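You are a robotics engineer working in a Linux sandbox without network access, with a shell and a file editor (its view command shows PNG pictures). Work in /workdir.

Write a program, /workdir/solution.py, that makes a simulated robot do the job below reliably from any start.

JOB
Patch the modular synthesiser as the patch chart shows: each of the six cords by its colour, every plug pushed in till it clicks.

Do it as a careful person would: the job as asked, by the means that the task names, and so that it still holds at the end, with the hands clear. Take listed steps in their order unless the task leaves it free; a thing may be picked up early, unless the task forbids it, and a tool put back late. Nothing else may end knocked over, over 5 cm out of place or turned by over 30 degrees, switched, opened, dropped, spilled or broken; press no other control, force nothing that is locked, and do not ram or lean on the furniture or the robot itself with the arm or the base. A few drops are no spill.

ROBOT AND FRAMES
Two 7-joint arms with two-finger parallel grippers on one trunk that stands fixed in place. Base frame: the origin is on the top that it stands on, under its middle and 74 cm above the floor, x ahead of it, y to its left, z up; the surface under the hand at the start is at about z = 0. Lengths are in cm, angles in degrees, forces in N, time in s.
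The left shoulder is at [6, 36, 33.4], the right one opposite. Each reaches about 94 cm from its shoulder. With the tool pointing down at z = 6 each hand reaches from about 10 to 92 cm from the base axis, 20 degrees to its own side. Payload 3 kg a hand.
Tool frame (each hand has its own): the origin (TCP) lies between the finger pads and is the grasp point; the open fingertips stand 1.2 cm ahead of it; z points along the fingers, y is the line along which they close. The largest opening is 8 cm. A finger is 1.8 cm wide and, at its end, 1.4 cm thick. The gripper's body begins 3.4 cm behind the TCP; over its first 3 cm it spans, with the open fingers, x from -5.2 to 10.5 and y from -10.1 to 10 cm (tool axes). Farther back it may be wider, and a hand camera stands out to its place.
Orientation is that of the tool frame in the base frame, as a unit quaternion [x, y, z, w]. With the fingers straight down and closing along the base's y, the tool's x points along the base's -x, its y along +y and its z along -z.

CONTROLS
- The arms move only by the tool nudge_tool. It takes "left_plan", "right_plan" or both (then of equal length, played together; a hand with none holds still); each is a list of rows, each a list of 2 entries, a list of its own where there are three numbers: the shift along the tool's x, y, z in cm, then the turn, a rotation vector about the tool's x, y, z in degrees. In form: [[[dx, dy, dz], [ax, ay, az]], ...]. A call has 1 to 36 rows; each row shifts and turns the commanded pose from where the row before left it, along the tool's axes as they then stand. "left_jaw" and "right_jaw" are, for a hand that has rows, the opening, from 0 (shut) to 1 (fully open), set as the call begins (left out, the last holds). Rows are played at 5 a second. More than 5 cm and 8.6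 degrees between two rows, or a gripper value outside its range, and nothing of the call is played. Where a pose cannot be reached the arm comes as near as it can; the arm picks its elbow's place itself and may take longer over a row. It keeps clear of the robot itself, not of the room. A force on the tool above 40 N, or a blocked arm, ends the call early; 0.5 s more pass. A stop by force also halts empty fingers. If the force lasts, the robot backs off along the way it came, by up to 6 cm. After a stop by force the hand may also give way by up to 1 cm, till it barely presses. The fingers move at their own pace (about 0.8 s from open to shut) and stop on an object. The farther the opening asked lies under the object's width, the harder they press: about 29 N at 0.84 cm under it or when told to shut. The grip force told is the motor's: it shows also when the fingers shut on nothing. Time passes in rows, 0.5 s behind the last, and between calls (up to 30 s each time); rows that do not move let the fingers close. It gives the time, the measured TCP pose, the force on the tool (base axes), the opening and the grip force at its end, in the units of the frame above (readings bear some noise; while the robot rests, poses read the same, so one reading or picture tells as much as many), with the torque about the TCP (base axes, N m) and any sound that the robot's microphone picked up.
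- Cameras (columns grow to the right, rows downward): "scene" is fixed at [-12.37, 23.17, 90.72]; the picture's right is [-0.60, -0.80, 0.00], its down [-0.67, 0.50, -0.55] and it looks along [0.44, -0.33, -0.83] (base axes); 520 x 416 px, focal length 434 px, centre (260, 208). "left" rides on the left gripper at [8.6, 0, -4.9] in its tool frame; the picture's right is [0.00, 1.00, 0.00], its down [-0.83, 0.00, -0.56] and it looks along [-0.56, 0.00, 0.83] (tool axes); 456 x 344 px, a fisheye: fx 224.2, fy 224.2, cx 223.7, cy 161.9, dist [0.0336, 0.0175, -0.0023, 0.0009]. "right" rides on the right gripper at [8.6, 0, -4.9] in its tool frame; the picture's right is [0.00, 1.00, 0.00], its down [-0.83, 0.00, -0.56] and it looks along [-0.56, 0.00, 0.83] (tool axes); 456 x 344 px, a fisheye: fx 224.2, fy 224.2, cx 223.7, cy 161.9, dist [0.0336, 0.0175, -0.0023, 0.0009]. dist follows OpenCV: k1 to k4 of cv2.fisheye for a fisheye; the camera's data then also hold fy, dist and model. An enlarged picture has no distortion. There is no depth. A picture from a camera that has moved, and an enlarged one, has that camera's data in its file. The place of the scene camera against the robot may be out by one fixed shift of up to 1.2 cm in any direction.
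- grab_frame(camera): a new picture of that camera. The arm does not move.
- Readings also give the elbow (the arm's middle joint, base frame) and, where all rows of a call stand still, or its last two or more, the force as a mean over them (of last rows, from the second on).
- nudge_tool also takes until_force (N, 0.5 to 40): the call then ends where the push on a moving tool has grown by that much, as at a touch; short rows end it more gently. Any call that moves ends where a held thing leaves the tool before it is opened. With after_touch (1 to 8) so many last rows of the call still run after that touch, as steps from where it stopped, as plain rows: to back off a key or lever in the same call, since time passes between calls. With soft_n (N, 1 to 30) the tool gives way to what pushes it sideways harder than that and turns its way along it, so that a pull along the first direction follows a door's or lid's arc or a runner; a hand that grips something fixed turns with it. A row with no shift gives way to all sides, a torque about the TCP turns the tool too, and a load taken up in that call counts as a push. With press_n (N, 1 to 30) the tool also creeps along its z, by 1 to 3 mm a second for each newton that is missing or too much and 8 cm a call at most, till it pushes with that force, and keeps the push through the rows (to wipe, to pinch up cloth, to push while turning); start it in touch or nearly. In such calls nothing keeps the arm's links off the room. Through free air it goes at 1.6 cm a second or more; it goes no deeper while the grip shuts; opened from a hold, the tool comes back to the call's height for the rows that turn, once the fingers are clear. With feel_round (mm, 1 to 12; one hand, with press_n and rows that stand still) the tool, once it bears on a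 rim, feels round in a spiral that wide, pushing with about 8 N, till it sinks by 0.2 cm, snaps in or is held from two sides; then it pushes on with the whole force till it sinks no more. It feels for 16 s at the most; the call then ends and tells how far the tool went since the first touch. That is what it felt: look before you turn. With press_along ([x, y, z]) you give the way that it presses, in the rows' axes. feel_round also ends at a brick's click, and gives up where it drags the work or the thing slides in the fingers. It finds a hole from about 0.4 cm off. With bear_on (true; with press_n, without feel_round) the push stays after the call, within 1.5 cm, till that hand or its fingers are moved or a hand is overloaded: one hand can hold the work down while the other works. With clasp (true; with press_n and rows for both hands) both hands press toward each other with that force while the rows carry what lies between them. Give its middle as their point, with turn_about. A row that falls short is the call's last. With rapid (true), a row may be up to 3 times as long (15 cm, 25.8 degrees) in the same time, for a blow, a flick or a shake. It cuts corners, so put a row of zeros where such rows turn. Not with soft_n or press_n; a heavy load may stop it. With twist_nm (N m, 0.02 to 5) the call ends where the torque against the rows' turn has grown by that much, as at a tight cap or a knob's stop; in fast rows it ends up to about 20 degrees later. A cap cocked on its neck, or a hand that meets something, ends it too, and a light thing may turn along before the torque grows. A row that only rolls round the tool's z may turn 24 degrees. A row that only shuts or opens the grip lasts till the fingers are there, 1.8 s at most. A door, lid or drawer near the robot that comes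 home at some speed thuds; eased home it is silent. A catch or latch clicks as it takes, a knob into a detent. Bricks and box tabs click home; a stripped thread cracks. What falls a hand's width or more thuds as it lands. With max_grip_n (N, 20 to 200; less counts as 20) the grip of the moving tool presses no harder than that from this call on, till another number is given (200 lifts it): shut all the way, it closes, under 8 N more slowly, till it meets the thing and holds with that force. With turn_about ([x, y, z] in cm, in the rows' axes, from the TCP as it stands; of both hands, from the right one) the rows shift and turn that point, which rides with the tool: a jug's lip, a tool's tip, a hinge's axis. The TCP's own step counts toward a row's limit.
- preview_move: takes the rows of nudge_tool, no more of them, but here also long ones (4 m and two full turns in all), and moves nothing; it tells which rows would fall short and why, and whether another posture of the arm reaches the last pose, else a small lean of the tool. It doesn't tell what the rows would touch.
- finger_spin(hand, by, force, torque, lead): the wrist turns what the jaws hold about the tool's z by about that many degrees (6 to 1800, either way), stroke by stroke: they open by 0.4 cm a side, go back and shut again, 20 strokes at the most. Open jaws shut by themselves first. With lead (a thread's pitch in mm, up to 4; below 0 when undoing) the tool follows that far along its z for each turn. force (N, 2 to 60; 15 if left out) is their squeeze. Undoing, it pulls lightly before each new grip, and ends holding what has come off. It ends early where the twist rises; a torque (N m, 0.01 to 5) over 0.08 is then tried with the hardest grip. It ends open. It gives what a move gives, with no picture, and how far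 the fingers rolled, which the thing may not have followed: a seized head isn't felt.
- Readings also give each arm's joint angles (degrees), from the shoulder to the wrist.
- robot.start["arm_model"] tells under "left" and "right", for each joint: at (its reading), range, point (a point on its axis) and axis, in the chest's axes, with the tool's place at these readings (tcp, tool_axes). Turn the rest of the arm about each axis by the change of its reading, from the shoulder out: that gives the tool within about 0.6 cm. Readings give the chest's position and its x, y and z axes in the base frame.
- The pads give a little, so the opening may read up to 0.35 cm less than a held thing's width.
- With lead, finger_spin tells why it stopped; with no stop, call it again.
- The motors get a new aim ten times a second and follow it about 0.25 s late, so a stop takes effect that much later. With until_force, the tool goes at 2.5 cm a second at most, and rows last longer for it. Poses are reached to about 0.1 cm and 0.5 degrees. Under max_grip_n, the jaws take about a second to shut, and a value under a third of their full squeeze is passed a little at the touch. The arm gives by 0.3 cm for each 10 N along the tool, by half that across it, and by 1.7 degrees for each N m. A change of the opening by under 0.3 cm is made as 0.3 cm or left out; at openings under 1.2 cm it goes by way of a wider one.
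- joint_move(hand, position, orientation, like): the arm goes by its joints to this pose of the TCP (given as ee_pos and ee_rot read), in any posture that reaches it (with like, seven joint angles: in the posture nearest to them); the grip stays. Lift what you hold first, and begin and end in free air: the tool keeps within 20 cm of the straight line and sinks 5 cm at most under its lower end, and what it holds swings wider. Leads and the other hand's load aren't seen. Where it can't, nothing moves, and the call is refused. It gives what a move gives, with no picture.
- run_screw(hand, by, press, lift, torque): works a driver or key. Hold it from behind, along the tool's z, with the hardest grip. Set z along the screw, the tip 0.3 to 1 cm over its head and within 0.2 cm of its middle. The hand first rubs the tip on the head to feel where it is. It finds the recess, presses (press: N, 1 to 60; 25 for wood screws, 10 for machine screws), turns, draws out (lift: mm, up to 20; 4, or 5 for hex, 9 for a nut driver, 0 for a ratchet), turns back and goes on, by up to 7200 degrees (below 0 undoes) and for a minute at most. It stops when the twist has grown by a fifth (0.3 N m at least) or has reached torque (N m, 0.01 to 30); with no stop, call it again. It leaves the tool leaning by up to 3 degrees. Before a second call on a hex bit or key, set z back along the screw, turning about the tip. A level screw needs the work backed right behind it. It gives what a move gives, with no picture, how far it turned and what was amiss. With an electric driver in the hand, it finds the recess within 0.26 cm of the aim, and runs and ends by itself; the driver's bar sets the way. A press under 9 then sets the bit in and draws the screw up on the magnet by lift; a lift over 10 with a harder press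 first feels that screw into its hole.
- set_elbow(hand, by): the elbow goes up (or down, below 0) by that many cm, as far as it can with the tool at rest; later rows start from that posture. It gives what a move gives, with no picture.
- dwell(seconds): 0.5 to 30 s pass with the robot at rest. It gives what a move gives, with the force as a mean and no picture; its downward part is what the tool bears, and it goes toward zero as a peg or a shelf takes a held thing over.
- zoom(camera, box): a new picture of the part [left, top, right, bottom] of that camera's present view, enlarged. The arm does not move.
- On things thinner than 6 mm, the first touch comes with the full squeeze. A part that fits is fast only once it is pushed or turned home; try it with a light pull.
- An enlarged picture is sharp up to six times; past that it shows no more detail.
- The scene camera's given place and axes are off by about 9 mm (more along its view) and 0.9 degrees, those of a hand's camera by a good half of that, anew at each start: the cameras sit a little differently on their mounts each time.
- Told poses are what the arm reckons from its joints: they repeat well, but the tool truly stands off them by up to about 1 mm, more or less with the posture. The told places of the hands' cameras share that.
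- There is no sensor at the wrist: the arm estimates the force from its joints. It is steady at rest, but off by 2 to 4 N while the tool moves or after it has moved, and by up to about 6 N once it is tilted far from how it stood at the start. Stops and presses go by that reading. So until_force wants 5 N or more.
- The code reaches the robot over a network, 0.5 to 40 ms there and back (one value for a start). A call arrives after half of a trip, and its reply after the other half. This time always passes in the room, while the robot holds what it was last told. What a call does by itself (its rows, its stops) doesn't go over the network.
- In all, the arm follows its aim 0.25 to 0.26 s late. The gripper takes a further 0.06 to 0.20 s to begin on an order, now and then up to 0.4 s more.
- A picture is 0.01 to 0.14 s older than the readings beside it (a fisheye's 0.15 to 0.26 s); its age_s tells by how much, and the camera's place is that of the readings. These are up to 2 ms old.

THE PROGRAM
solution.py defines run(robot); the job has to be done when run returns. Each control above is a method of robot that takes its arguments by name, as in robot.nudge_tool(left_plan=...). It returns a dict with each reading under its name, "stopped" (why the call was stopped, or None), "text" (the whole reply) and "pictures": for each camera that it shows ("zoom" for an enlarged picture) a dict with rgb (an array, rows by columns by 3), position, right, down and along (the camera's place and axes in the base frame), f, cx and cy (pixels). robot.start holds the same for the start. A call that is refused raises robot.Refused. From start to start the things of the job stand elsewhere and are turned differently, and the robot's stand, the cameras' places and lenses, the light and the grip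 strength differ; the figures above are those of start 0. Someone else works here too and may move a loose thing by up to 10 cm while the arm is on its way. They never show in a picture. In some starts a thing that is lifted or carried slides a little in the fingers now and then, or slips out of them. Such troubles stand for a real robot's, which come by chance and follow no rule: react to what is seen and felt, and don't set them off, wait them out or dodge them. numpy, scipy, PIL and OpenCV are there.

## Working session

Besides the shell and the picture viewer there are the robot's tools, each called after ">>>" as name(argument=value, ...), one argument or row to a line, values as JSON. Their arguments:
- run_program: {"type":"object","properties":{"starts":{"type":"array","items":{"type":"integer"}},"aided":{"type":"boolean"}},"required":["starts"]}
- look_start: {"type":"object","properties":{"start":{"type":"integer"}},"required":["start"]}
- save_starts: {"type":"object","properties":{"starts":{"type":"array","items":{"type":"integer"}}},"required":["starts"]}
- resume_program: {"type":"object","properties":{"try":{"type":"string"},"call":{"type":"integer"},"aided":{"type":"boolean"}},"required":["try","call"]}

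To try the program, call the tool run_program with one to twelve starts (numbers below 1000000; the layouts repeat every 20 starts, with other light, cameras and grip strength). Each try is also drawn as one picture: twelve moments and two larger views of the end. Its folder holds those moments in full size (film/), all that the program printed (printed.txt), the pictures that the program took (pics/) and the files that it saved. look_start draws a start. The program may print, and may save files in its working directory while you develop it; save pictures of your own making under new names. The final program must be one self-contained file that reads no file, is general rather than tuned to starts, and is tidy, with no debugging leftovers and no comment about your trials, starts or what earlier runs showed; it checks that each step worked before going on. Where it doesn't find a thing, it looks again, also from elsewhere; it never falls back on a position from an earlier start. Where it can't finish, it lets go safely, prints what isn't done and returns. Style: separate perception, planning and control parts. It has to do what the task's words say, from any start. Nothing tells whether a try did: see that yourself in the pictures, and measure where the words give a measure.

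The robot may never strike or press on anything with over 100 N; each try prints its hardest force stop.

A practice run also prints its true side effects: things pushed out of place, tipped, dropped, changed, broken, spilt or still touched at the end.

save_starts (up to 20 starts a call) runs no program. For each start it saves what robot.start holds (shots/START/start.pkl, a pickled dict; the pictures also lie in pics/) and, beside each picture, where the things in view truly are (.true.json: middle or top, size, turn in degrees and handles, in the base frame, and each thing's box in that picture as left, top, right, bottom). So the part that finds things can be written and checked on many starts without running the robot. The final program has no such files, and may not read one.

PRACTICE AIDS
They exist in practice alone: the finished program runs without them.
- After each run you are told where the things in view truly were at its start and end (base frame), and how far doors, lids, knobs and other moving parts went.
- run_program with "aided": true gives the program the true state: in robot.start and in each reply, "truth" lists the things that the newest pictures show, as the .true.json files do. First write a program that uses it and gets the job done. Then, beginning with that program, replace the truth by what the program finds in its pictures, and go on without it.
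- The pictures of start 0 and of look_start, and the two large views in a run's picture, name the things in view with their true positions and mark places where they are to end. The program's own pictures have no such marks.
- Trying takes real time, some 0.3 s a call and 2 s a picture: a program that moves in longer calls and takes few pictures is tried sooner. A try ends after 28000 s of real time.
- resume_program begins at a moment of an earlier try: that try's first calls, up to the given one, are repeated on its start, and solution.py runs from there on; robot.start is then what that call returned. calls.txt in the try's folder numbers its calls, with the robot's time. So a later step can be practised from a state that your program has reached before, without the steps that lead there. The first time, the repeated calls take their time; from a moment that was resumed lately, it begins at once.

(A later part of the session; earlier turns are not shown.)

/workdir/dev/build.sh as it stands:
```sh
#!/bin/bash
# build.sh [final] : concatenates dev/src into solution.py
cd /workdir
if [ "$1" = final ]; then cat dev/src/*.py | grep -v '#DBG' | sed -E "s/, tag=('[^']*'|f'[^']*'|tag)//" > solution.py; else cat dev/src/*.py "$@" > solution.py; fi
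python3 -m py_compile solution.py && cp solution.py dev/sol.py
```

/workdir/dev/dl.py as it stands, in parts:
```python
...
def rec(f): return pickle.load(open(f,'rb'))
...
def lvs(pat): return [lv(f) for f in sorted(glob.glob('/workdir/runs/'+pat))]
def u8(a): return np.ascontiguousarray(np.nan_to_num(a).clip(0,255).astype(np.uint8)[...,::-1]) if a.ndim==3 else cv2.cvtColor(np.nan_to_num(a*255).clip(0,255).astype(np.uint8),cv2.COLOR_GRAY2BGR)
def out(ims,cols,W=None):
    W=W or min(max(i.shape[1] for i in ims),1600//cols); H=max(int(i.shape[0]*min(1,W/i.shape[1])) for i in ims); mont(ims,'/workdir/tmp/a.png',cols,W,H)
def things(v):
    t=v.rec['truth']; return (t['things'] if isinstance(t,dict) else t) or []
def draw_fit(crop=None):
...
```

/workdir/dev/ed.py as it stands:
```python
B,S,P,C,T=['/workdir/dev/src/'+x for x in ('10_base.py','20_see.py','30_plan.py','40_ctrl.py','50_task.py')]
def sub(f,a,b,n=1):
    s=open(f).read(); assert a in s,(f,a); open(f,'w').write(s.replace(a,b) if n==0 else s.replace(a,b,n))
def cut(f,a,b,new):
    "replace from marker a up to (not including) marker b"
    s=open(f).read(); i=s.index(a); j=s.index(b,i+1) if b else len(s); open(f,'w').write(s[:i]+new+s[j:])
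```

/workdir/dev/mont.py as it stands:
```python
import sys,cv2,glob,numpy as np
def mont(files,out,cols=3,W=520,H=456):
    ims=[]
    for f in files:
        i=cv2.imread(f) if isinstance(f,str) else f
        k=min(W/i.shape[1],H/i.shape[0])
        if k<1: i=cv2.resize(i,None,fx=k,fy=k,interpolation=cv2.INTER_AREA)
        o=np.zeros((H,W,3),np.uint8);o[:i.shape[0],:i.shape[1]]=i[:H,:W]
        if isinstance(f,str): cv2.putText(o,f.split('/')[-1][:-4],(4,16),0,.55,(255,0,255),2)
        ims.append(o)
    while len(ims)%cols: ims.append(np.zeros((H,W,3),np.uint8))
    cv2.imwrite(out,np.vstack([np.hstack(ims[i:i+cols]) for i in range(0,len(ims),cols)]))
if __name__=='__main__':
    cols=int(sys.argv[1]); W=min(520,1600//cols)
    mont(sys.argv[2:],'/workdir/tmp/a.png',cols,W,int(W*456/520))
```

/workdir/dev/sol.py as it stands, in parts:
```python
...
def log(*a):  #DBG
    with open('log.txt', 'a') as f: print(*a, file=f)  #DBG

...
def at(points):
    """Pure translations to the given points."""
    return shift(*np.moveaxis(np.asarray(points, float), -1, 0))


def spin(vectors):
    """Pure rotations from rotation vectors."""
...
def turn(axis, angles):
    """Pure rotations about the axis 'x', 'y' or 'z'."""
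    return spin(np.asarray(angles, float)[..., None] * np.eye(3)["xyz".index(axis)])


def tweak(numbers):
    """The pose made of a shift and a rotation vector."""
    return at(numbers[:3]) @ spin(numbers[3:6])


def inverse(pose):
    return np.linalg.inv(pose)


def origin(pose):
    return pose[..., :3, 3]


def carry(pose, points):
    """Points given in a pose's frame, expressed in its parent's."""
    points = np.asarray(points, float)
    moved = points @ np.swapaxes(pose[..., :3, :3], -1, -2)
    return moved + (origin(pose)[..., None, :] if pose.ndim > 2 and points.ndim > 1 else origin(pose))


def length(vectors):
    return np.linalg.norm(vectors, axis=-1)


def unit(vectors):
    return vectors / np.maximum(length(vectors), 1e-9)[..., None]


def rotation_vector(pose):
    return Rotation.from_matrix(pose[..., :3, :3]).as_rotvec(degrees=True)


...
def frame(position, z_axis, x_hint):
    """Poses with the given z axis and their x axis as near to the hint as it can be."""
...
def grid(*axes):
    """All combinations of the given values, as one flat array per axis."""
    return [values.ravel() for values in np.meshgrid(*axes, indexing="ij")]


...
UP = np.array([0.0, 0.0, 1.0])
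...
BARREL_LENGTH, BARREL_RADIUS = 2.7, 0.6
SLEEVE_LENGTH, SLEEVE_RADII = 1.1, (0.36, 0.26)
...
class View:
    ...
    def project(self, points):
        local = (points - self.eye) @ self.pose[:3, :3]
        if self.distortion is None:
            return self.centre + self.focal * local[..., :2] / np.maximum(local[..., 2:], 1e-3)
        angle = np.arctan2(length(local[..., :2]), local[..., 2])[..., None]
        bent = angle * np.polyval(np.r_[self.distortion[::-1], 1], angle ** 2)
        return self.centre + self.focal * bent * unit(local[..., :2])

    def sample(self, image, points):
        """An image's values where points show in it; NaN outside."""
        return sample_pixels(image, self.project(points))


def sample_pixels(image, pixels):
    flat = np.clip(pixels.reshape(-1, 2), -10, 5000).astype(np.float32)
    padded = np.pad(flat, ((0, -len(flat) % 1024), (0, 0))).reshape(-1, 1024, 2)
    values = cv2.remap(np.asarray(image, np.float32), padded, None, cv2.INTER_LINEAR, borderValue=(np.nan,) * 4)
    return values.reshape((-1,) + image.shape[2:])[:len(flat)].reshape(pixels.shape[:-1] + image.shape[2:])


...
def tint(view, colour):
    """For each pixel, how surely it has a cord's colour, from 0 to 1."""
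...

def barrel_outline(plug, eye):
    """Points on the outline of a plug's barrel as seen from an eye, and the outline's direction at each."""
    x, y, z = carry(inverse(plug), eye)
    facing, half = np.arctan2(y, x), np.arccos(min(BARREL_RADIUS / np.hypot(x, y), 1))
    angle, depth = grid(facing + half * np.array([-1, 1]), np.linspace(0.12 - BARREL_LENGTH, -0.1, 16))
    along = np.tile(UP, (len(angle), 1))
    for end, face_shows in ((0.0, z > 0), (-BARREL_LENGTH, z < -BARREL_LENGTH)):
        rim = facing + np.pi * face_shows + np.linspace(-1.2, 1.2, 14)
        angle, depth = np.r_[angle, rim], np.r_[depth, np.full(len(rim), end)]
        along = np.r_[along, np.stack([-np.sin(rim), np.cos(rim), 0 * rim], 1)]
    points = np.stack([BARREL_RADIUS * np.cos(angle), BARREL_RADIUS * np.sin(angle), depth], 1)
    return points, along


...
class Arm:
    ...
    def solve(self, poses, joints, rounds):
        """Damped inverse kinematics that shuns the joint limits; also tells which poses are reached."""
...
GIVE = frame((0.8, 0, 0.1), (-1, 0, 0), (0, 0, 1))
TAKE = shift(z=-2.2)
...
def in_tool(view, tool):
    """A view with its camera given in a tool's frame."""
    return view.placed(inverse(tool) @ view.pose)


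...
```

```bash
cd /workdir; d=$(ls -d runs/022*); grep -v "^   t=" $d/log.txt | sed -E 's/ +/ /g' | cut -c1-200
```

```text
R start [0. 0. 0.] [0. 0. 0.] [-2. -3.5 2.9] False stopped in row 11 (left hand): the force on the tool changed by as much as was asked; the commanded pose now lies on the row's line, as far along as 
R ff 0.35 0.8 [ 0.04 0.04 -0.18] [-0.34 0.33 -0. ] [-1.7 -1. 9.3] False None 1.12
R ff 0.35 1.2 [ 0.01 0.05 -0.26] [-0.55 0.19 -0. ] [-0.8 -1.5 13.5] False None 1.12
R ff 0.35 1.5 [ 0. 0.07 -0.36] [-0.71 0.14 -0. ] [-0.4 -2.7 16.6] False None 1.12
R ff 0.35 1.8 [-0.01 0.12 -0.7 ] [-0.71 0.14 -0. ] [ 0.5 -2.9 14.3] True None 1.12
R back [-0.05 0.16 -0.71] [0.01 0.26 0.16] [ 2.8 -3. 1.9] False None 1.12
R back [-0.09 0.16 -0.7 ] [ 0.51 -0.03 -0.35] [ 2.7 -4.2 -7.2] False None 1.12
R back [-0.04 -0.08 0.79] [ 0.24 -0.27 0.16] [-1.1 -1.3 1.4] False None 1.12
R back [0. 0. 0.23] [-0.14 0.21 0.16] [-0.6 -1.3 3.9] False None 1.12
R top [ 0. -0.03 0.14] [-0.21 -0.14 -0.41] [-1.2 0.6 8. ] False None 1.12
R soft 2 press 12 [ 0.03 -0.07 -0.15] [ 0.21 0.14 -0.16] [-1.4 -2.3 10.4] False None 1.12
R soft 2 press 18 [ 0.05 -0.06 -0.25] [-0.1 0.06 -0.16] [-0.7 -1.7 18.2] False None 1.12
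R soft 2 press 24 [-0.02 0.06 -1.11] [ 0. 0. -0.16] [-1.2 1.7 23.3] True None 1.12
R back [-0.02 0.07 -1.12] [-0.04 0.16 -0.26] [ 2.7 -6.5 1.5] False None 1.12
R back [-0.13 0.26 -0.85] [0.68 0.27 0.16] [ 2.4 -8.1 -11.9] False None 1.12
R back [0.16 0. 1.14] [-0.06 -0.1 0.26] [-0.2 -1.3 1.2] False None 1.12
R back [ 0.02 -0.1 0.58] [-0.07 -0.36 -0.16] [-1.3 3.3 9.6] False None 1.12
R top [ 0.08 -0.24 0.55] [-0.63 -0.17 -0.16] [-0.1 1.8 18.7] False None 1.12
R soft None press 12 [ 0.05 -0.2 0.55] [-0.68 -0.27 -0.16] [ 2. -0.4 13. ] False None 1.12
R soft None press 18 [ 0.05 -0.23 0.54] [-0.58 -0.33 -0.16] [ 1.2 1.6 17. ] False None 1.12
R soft None press 24 [ 0.13 -0.37 0.27] [-0.9 -0.41 -0.16] [ 1.3 0.7 23. ] False None 1.12
R back [ 0.04 -0.2 0.16] [-0.78 -0.21 0.41] [ 3.8 -6. 24.3] False None 1.15
R top [-0.05 -0.02 0.11] [ 0. 0. -0.26] [ 4.3 -8.4 25.4] False None 1.15
R feel [-0.16 0.28 -1.26] [ 1.69 0.88 -0.41] [1.1 1.5 1.9] True stopped in row 5 (left hand): it sank and bears again, or is held from two sides; the commanded pose is now the measured one 1.15
the left tool went since the first touch: [-0.12, 0.28, -1.38]
chest position: [0.01, -0.02, 33.41]
chest axes: [[1.0, 0.0, 0.0], [0.0, 1.0, 0.0], [0.0, 0.0, 1.0]]
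heard: snap
stopped in row 5 (left hand): it sank and bears again, or is held from two sides; the commanded pose is now the measured one
R back [ 0.07 -0.05 0.16] [0.21 0.14 0.16] [-1.3 0.7 0.6] False None 1.12
R top [-0.06 0.04 0.01] [-0.14 0.21 -0.41] [ 0.2 -0.1 1.8] False None 1.12
R ff 0.2 0.8 [-0.05 0.08 -0.52] [-0.3 0.17 -0.36] [0.4 0.8 6.8] False None 1.12
R ff 0.2 1.2 [-0.06 0.1 -0.59] [-0.57 -0.07 -0.36] [ 0.8 0.1 12. ] False None 1.12
R ff 0.2 1.5 [-0.06 0.1 -0.66] [-0.57 -0.07 -0.36] [ 0.1 1.6 15.7] False None 1.12
R ff 0.2 1.8 [-0.07 0.1 -0.76] [-0.72 -0.11 -0.36] [-0.8 2.1 19.8] False None 1.12
R back [-0.1 0.1 -0.75] [-0.06 -0.1 0.16] [ 4.3 -2.7 3.2] False None 1.12
R back [-0.09 0.16 -0.3 ] [0.31 0.08 0.16] [ 0.5 -1.5 1.2] False None 1.12
R back [ 0.01 -0.04 0.32] [ 0.27 0.24 -0.35] [-1.3 2. 0.8] False None 1.12
R back [-0.01 -0.02 0.16] [ 0.24 -0.27 -0.1 ] [-0.4 0. 2.2] False None 1.12
R top [0.01 0.03 0.15] [-0.47 -0.13 -0.1 ] [-2.1 -1.3 4.2] False None 1.12
R ff 0.5 0.8 [-0.01 0.02 0.14] [-0.68 -0.27 -0. ] [-3.9 1.1 18.8] False None 1.12
R ff 0.5 1.2 [-0.08 0.22 -0.81] [-0.73 -0.11 0.25] [-2.3 -1.3 9.2] False None 1.15
R ff 0.5 1.5 [-0.09 0.24 -0.81] [-1.04 -0.2 0.25] [-1.7 -3.2 14.1] False None 1.15
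R ff 0.5 1.8 [-0.1 0.26 -0.83] [-1.35 -0.28 0.25] [-0.7 -4.7 18.5] False None 1.15
R back [-0.12 0.26 -0.83] [0.43 0.28 0. ] [-0.7 -6.1 3.2] False None 1.15
R back [-0.15 0.25 -0.34] [0.94 0.25 0. ] [-1.4 -2.1 -0.5] False None 1.12
R back [ 0.19 -0.07 0.35] [-0.04 0.16 0. ] [-1.3 0.5 0.3] False None 1.12
R back [-0.06 0.01 0.16] [-0.23 -0.4 -0. ] [-0.6 0.4 1.9] False None 1.12
R top [-0.03 0.01 0.16] [-0.04 0.16 0. ] [-2.2 1.1 4.9] False None 1.12
R ff 0 0.8 [ 0.04 -0.11 0.16] [-0.14 0.21 0. ] [-5.1 4.9 18.8] False None 1.15
R ff 0 1.2 [ 0.07 -0.21 0.16] [-0.36 0.07 -0. ] [-5.4 4.3 23.5] False None 1.15
R ff 0 1.5 [ 0.13 -0.32 0.13] [-0.41 -0.03 -0. ] [-3. 4.2 28.9] False None 1.15
R ff 0 1.8 [ 0.19 -0.43 0.12] [-0.73 -0.11 -0. ] [-3. 3.3 33. ] False None 1.15
R back [ 0.15 -0.38 0.13] [-0.85 -0.57 0.15] [ 3.3 -8.9 27.6] False None 1.15
R top [-0.02 0.01 0.12] [-0.04 0.16 -0.35] [ 2. -5.2 31.8] False None 1.18
```

```bash
cd /workdir/dev
cat > t8.py <<'E'
from dl import *
ims=[]
for run,k in (('019_start25','offer'),('019_start25','held'),('019_start20','offer'),('019_start20','held')):
    V=lvs(f'{run}/v*_{k}_*')
    for i in ((0,6) if run[-1]=='5' else (3,)):
        ims+=[cv2.resize(u8(v.rgb.astype(float)),(266,266),interpolation=cv2.INTER_AREA) for v in V[i:i+3]]
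out(ims,6)
E
python3 t8.py
```

```text
(no output)
```

View /workdir/tmp/a.png

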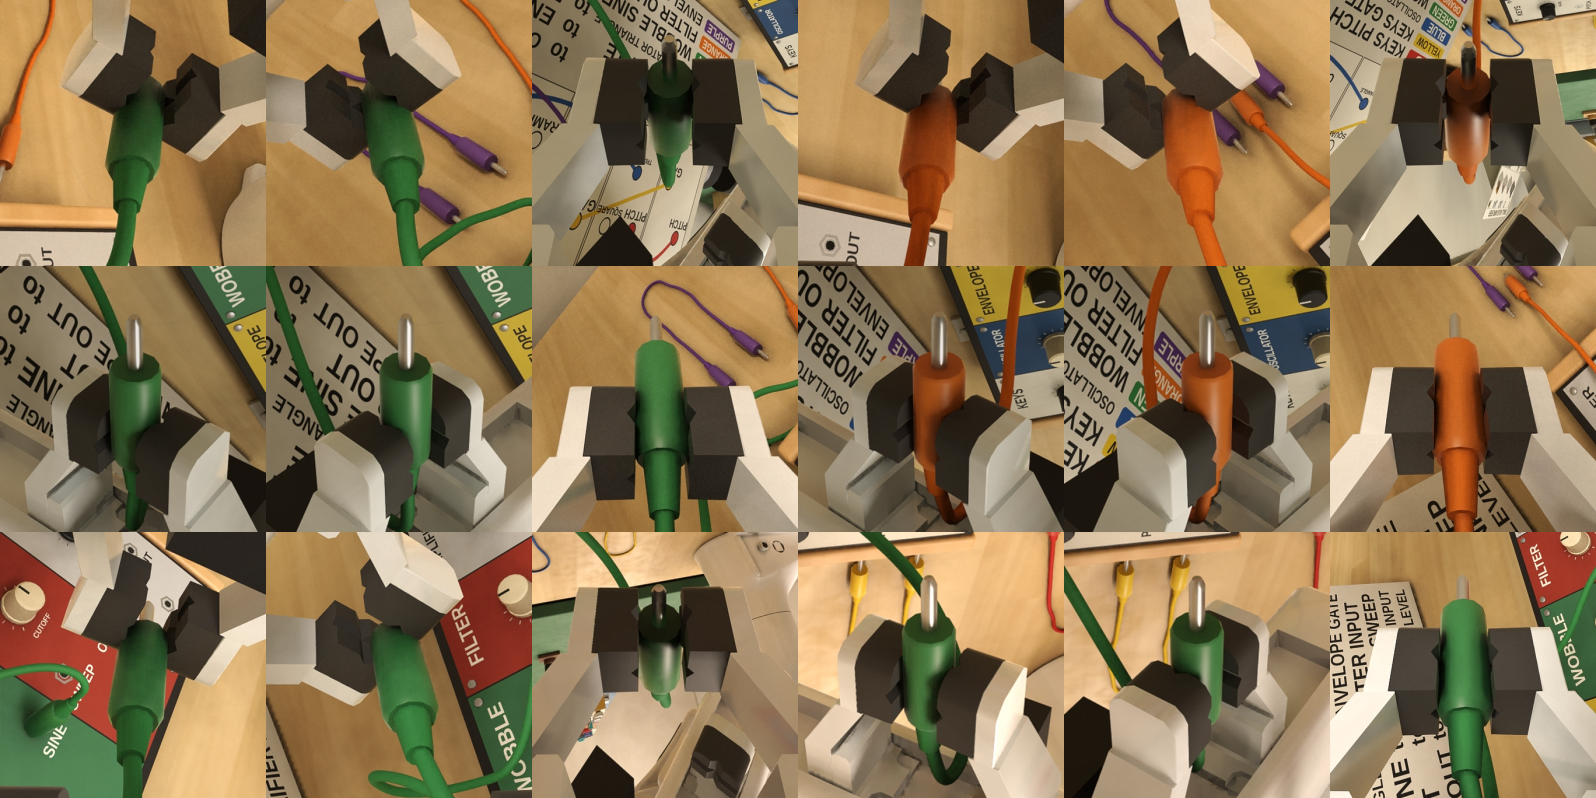

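```bash
cd /workdir/dev; python3 - <<'E'
from ed import *
cut(S,"def barrel_outline(",None,'''def plug_outline(plug, eye):
    """Points on the outline of a plug's barrel and sleeve as seen from an eye, and the outward direction at each."""
    x, y, z = carry(inverse(plug), eye)
    facing, half = np.arctan2(y, x), np.arccos(min(BARREL_RADIUS / np.hypot(x, y), 1))
    hidden = max(z + BARREL_LENGTH, 0) / np.hypot(x, y) * BARREL_RADIUS
    depths = np.r_[np.linspace(0.1, BARREL_LENGTH - 0.12, 16), BARREL_LENGTH + np.linspace(0.15, SLEEVE_LENGTH - 0.1, 6)]
    depths = depths[(depths < BARREL_LENGTH) | (depths > BARREL_LENGTH + max(hidden, 0.5 * abs(z) / np.hypot(x, y)))]
    angle, depth = grid(facing + half * np.array([-1, 1]), depths)
    along = np.tile(UP, (len(angle), 1))
    for end, face_shows in ((0.0, z > 0), (BARREL_LENGTH, z < -BARREL_LENGTH)):
        arc = np.linspace(-1.25, 1.25, 14) if end == 0 else np.r_[np.linspace(-1.3, -0.7, 6), np.linspace(0.7, 1.3, 6)]
        rim = facing + np.pi * face_shows + arc
        angle, depth = np.r_[angle, rim], np.r_[depth, np.full(len(rim), end)]
        along = np.r_[along, np.stack([-np.sin(rim), np.cos(rim), 0 * rim], 1)]
    radius = np.where(depth > BARREL_LENGTH, np.interp(depth - BARREL_LENGTH, (0, SLEEVE_LENGTH), SLEEVE_RADII), BARREL_RADIUS)
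    points = np.stack([radius * np.cos(angle), radius * np.sin(angle), -depth], 1)
    outward = unit(np.cross(along, points - (x, y, z)))
    return points, outward * np.sign((outward * (points + UP * BARREL_LENGTH / 2)).sum(1))[:, None]


def behind_fingers(points, eye, opening):
    """Whether the fingers touch or hide points, all in the tool frame."""
    ray = points[:, None] + unit(eye - points)[:, None] * np.linspace(0, 4, 21)[:, None]
    return ((abs(ray[..., 0]) < 1.05) & (ray[..., 2] < 1.3) & (abs(ray[..., 1]) > opening / 2 - 0.06)).any(1)


def visible_outline(view, plug, opening):
    points, outward = plug_outline(plug, view.eye)
    keep = slice(None) if opening is None else ~behind_fingers(carry(plug, points), view.eye, opening)
    return points[keep], outward[keep]


def match_outline(views, images, plug, spread, opening):
    """The change of a plug's pose, by random search, that best puts its colour inside its outline and not outside."""
    rng, numbers = np.random.default_rng(0), np.zeros(5)
    for reach, band in ((1.3, 0.28), (0.6, 0.2), (0.3, 0.12)):
        tries = numbers + reach * spread * rng.normal(size=(1200, 5))
        poses = plug @ at(tries[:, :3]) @ spin(np.c_[tries[:, 3:], np.zeros(len(tries))])
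        scores = -0.4 * ((tries / spread) ** 2).sum(1)
        for view, image in zip(views, images):
            points, outward = visible_outline(view, plug @ tweak(np.r_[numbers, 0]), opening)
            soft = cv2.GaussianBlur(image, (0, 0), 0.4 * band * view.focal[0] / length(origin(plug) - view.eye))
            inside, outside = (view.sample(soft, carry(poses, points + side * band * outward)) for side in (-0.8, 1))
            scores += np.nan_to_num(inside - outside).sum(1)
        numbers = tries[np.argsort(-scores)[:12]].mean(0)
    return numbers


def trace_outline(view, image, plug, reach, opening):
    """Outline points (plug frame), the pixels of the edges found near them, those edges' normals and weights."""
    points, outward = visible_outline(view, plug, opening)
    pixels = view.project(carry(plug, points))
    normals = unit(view.project(carry(plug, points + 0.01 * outward)) - pixels)
    scale = view.focal[0] / length(origin(plug) - view.eye)
    band = max(6, int(0.3 * scale))
    steps = np.arange(-int(2 * reach * scale) - band - 4, int(2 * reach * scale) + band + 5) / 2
    lines = pixels[:, None] + normals[:, None] * steps[:, None]
    rgb = np.sqrt(sample_pixels(cv2.GaussianBlur(view.rgb.astype(np.float32), (0, 0), 1.0), lines))
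    slope = np.nan_to_num(length(np.gradient(rgb, axis=1))) * 2
    share = ndimage.uniform_filter1d(np.nan_to_num(sample_pixels(image, lines)), band, axis=1)
    inside, outside = np.roll(share, band // 2 + 2, 1), np.roll(share, -band // 2 - 2, 1)
    crest = slope >= ndimage.maximum_filter1d(slope, 5, axis=1)
    merit = crest * np.sqrt(slope) * (0.15 + inside) * (1.15 - outside) * (1 - 0.4 * (steps / steps[-1]) ** 2)
    best = merit[:, band:-band].argmax(1) + band
    rows = np.arange(len(points))
    around = best[:, None] + np.arange(-3, 4)
    mass = np.maximum(slope[rows[:, None], around] - 0.6 * slope[rows, best][:, None], 0) + 1e-9
    found = pixels + normals * ((mass * steps[around]).sum(1) / mass.sum(1))[:, None]
    return points, found, normals / scale, np.clip(merit[rows, best] / 0.4, 0, 1) ** 2


def fit_plug(views, colour, plug, spread, opening=None, foreign=()):
    """The plug's pose that best explains its outline, and the share of the outline that agrees.

    `spread` tells how far each of the five numbers of the pose may be off. With an `opening` all is in the frame of
    the tool that holds the plug. The views numbered in `foreign` share an unknown small shift of their camera.
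    """
    images = [tint(view, colour).astype(np.float32) for view in views]
    numbers = np.r_[match_outline(views, images, plug, np.array(spread), opening), 0, 0, 0]
    log('   rough', numbers[:5])  #DBG
    spread = np.r_[spread, 0.1, 0.1, 0.1]

    def unpack(numbers):
        placed = [view.placed(view.pose @ at(numbers[5:])) if k in foreign else view for k, view in enumerate(views)]
        return placed, plug @ tweak(np.r_[numbers[:5], 0])

    def misses(numbers, traces):
        placed, pose = unpack(numbers)
        return np.concatenate([((view.project(carry(pose, points)) - found) * normals).sum(1)
                               for view, (points, found, normals, _) in zip(placed, traces)])

    for reach in np.geomspace(0.22, 0.08, 4):
        placed, pose = unpack(numbers)
        traces = [trace_outline(view, image, pose, reach, opening) for view, image in zip(placed, images)]
        weights = np.concatenate([trace[3] for trace in traces])
        for _ in range(4):
            now = misses(numbers, traces)
            slopes = np.stack([misses(numbers + 1e-3 * step, traces) - now for step in np.eye(8)], 1) / 1e-3
            trust = weights / (1 + (now / (0.45 * reach)) ** 2) ** 2 / (0.4 * reach) ** 2
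            normal = slopes.T @ (slopes * trust[:, None]) + np.diag(spread ** -2.0)
            numbers = numbers - np.linalg.solve(normal, slopes.T @ (trust * now) + numbers / spread ** 2)
    good = (abs(misses(numbers, traces)) < 0.055) & (weights > 0.3)
    fit_plug.last = (unpack(numbers), traces, good)  #DBG
    log('   fit', numbers, 'good', good.mean().round(2), len(good), 'sd', np.sqrt(np.diag(np.linalg.inv(normal)))[:5])  #DBG
    return unpack(numbers)[1], good.mean() if len(good) else 0.0
''')
E
cat > tf.py <<'E'
"offline test of in-hand fits: tf.py RUNGLOB KIND [indices to draw]"
from dl import *
sol.log=lambda *a:0
def truth_in(v,hand,colour,nominal):
    tool=v.rec['tools'][hand]; T=[x for x in things(v) if x['name']==colour+' patch plug']
    if not T: return None
    t=min(T,key=lambda x:length(np.array(x['centre'])-origin(tool)))
    c=carry(inverse(tool),t['centre']); a=np.arange(-30,30,.1); G=turn('y',a)@nominal
    k=np.argmin(abs(np.degrees(np.arccos(abs((tool@G)[:,2,2])))-t['tilt'])+.01*abs(a)); g=G[k]; g[:3,3]=c*[1,0,1]+1.2*g[:3,2]
    return np.r_[origin(inverse(nominal)@g)[[0,2]],a[k]]
kind=sys.argv[2]; draw=list(map(int,sys.argv[3:])); ims=[]; n=0; E=[]
for d in sorted(glob.glob('/workdir/runs/'+sys.argv[1])):
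    V=lvs(d.split('/')[-1]+f'/v*_{kind}_*')
    for i in range(0,len(V)-2,3):
        W=V[i:i+3]; no=W[0].rec['note']; h,c=no['holder'],no['colour']; nom=inverse(GIVE if kind=='offer' else TAKE)
        for v in W: v.cast=v.rec['cast']
        if not draw or n in draw:
            g,s=fit_plug([in_tool(v,v.rec['tools'][h]) for v in W],c,nom,(0.2,0.03,0.35,0.7,8),W[0].rec['widths'][h],[0,1])
            r=inverse(nom)@g; f=np.r_[origin(r)[[0,2]],rotation_vector(r)[1]]
            t=[x for x in (truth_in(v,h,c,nom) for v in W) if x is not None] if W[0].rec['truth'] else []
            t=np.mean(t,0) if t else f*np.nan; E.append(np.r_[f-t,s])
            if draw or len(glob.glob('/workdir/runs/'+sys.argv[1]))<5 or s<.45 or (abs(f-t)>[.12,.25,2.5]).any(): print(n,W[0].name,c,'fit',f,'err',f-t,'share',round(s,2))
            if draw: ims+=draw_fit(2.8)
        n+=1
E=np.array(E); print(len(E),'mean',np.nanmean(E,0),'sd',np.nanstd(E,0),'minshare',E[:,3].min())
if ims: out(ims,6 if len(ims)>3 else 3)
E
./build.sh; python3 tf.py '019*' offer; python3 tf.py '019*' held;  python3 tf.py '019*' offer 0 2 3 4 >/dev/null
```

```text
0 start20/v019_offer_left green fit [-0.14  0.09  0.38] err [-0.08  0.13 -0.12] share 0.69
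1 start20/v028_offer_left green fit [-0.15 -0.01 -0.26] err [-0.08  0.13  0.04] share 0.78
2 start20/v038_offer_left orange fit [ -0.08  -0.11 -13.68] err [-0.09 -0.11 -0.38] share 0.73
3 start22/v019_offer_right green fit [ -0.29  -0.34 -18.58] err [-0.19 -0.71 -8.68] share 0.35
4 start25/v019_offer_left green fit [0.01 0.46 2.4 ] err [ 0.08 -0.03  2.9 ] share 0.7
5 start25/v028_offer_left green fit [0.01 0.01 1.86] err [0.02 0.16 1.76] share 0.7
6 start25/v038_offer_left orange fit [-0.15  0.18 -3.57] err [-0.09  0.1  -0.47] share 0.67
7 mean [-0.06 -0.05 -0.71  0.66] sd [0.08 0.28 3.46 0.13] minshare 0.34710743801652894
0 start20/v022_held_right green fit [ 0.08 -0.09  1.19] err [ 0.03 -0.1   0.45] share 0.79
1 start20/v031_held_right green fit [ 0.14 -0.27  2.21] err [ 0.01 -0.15  1.27] share 0.77
2 start22/v022_held_left green fit [0.15 0.33 0.43] err [ 0.04 -0.03  0.56] share 0.83
3 start25/v022_held_right green fit [0.14 0.22 0.65] err [ 0.   -0.17  0.72] share 0.79
4 start25/v031_held_right green fit [ 0.12 -0.22  1.48] err [ 0.03 -0.18  1.31] share 0.75
5 start25/v041_held_right orange fit [ 0.03 -0.15 -0.07] err [-0.02 -0.1   0.6 ] share 0.81
6 mean [ 0.02 -0.12  0.82  0.79] sd [0.02 0.05 0.34 0.03] minshare 0.7475728155339806
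```

View /workdir/tmp/a.png

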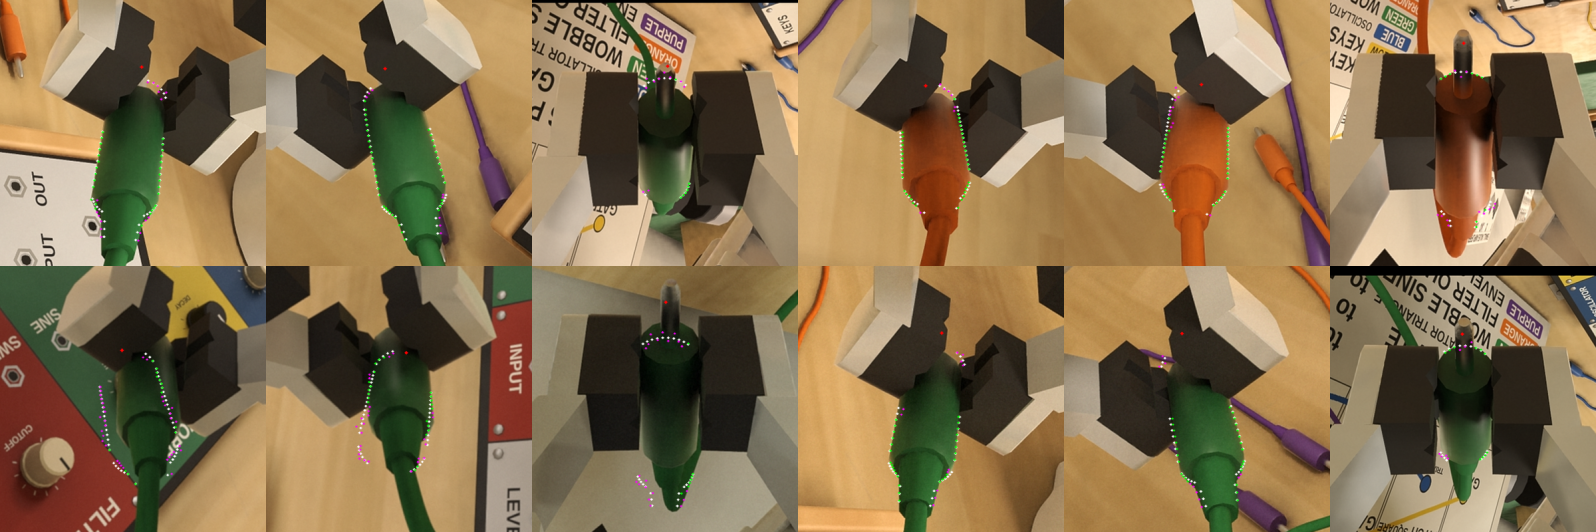

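```bash
cd /workdir; wc -l dev/src/*; ls dev
```

```text
  147 dev/src/10_base.py
  425 dev/src/20_see.py
  506 dev/src/30_plan.py
  147 dev/src/40_ctrl.py
  432 dev/src/50_task.py
 1657 total
ba.py
build.sh
ch0.py
dl.py
e1.py
e2.py
e3.py
e4.py
e5.py
e6.py
e7.py
ed.py
geo.py
k1.py
kin.py
layouts.pkl
lib.py
mock.py
mont.py
pl.sh
show.py
sm.sh
sol.py
src
t1.py
t2.py
t3.py
t4.py
t5.py
t6.py
t7.py
t8.py
t9.py
tf.py
```

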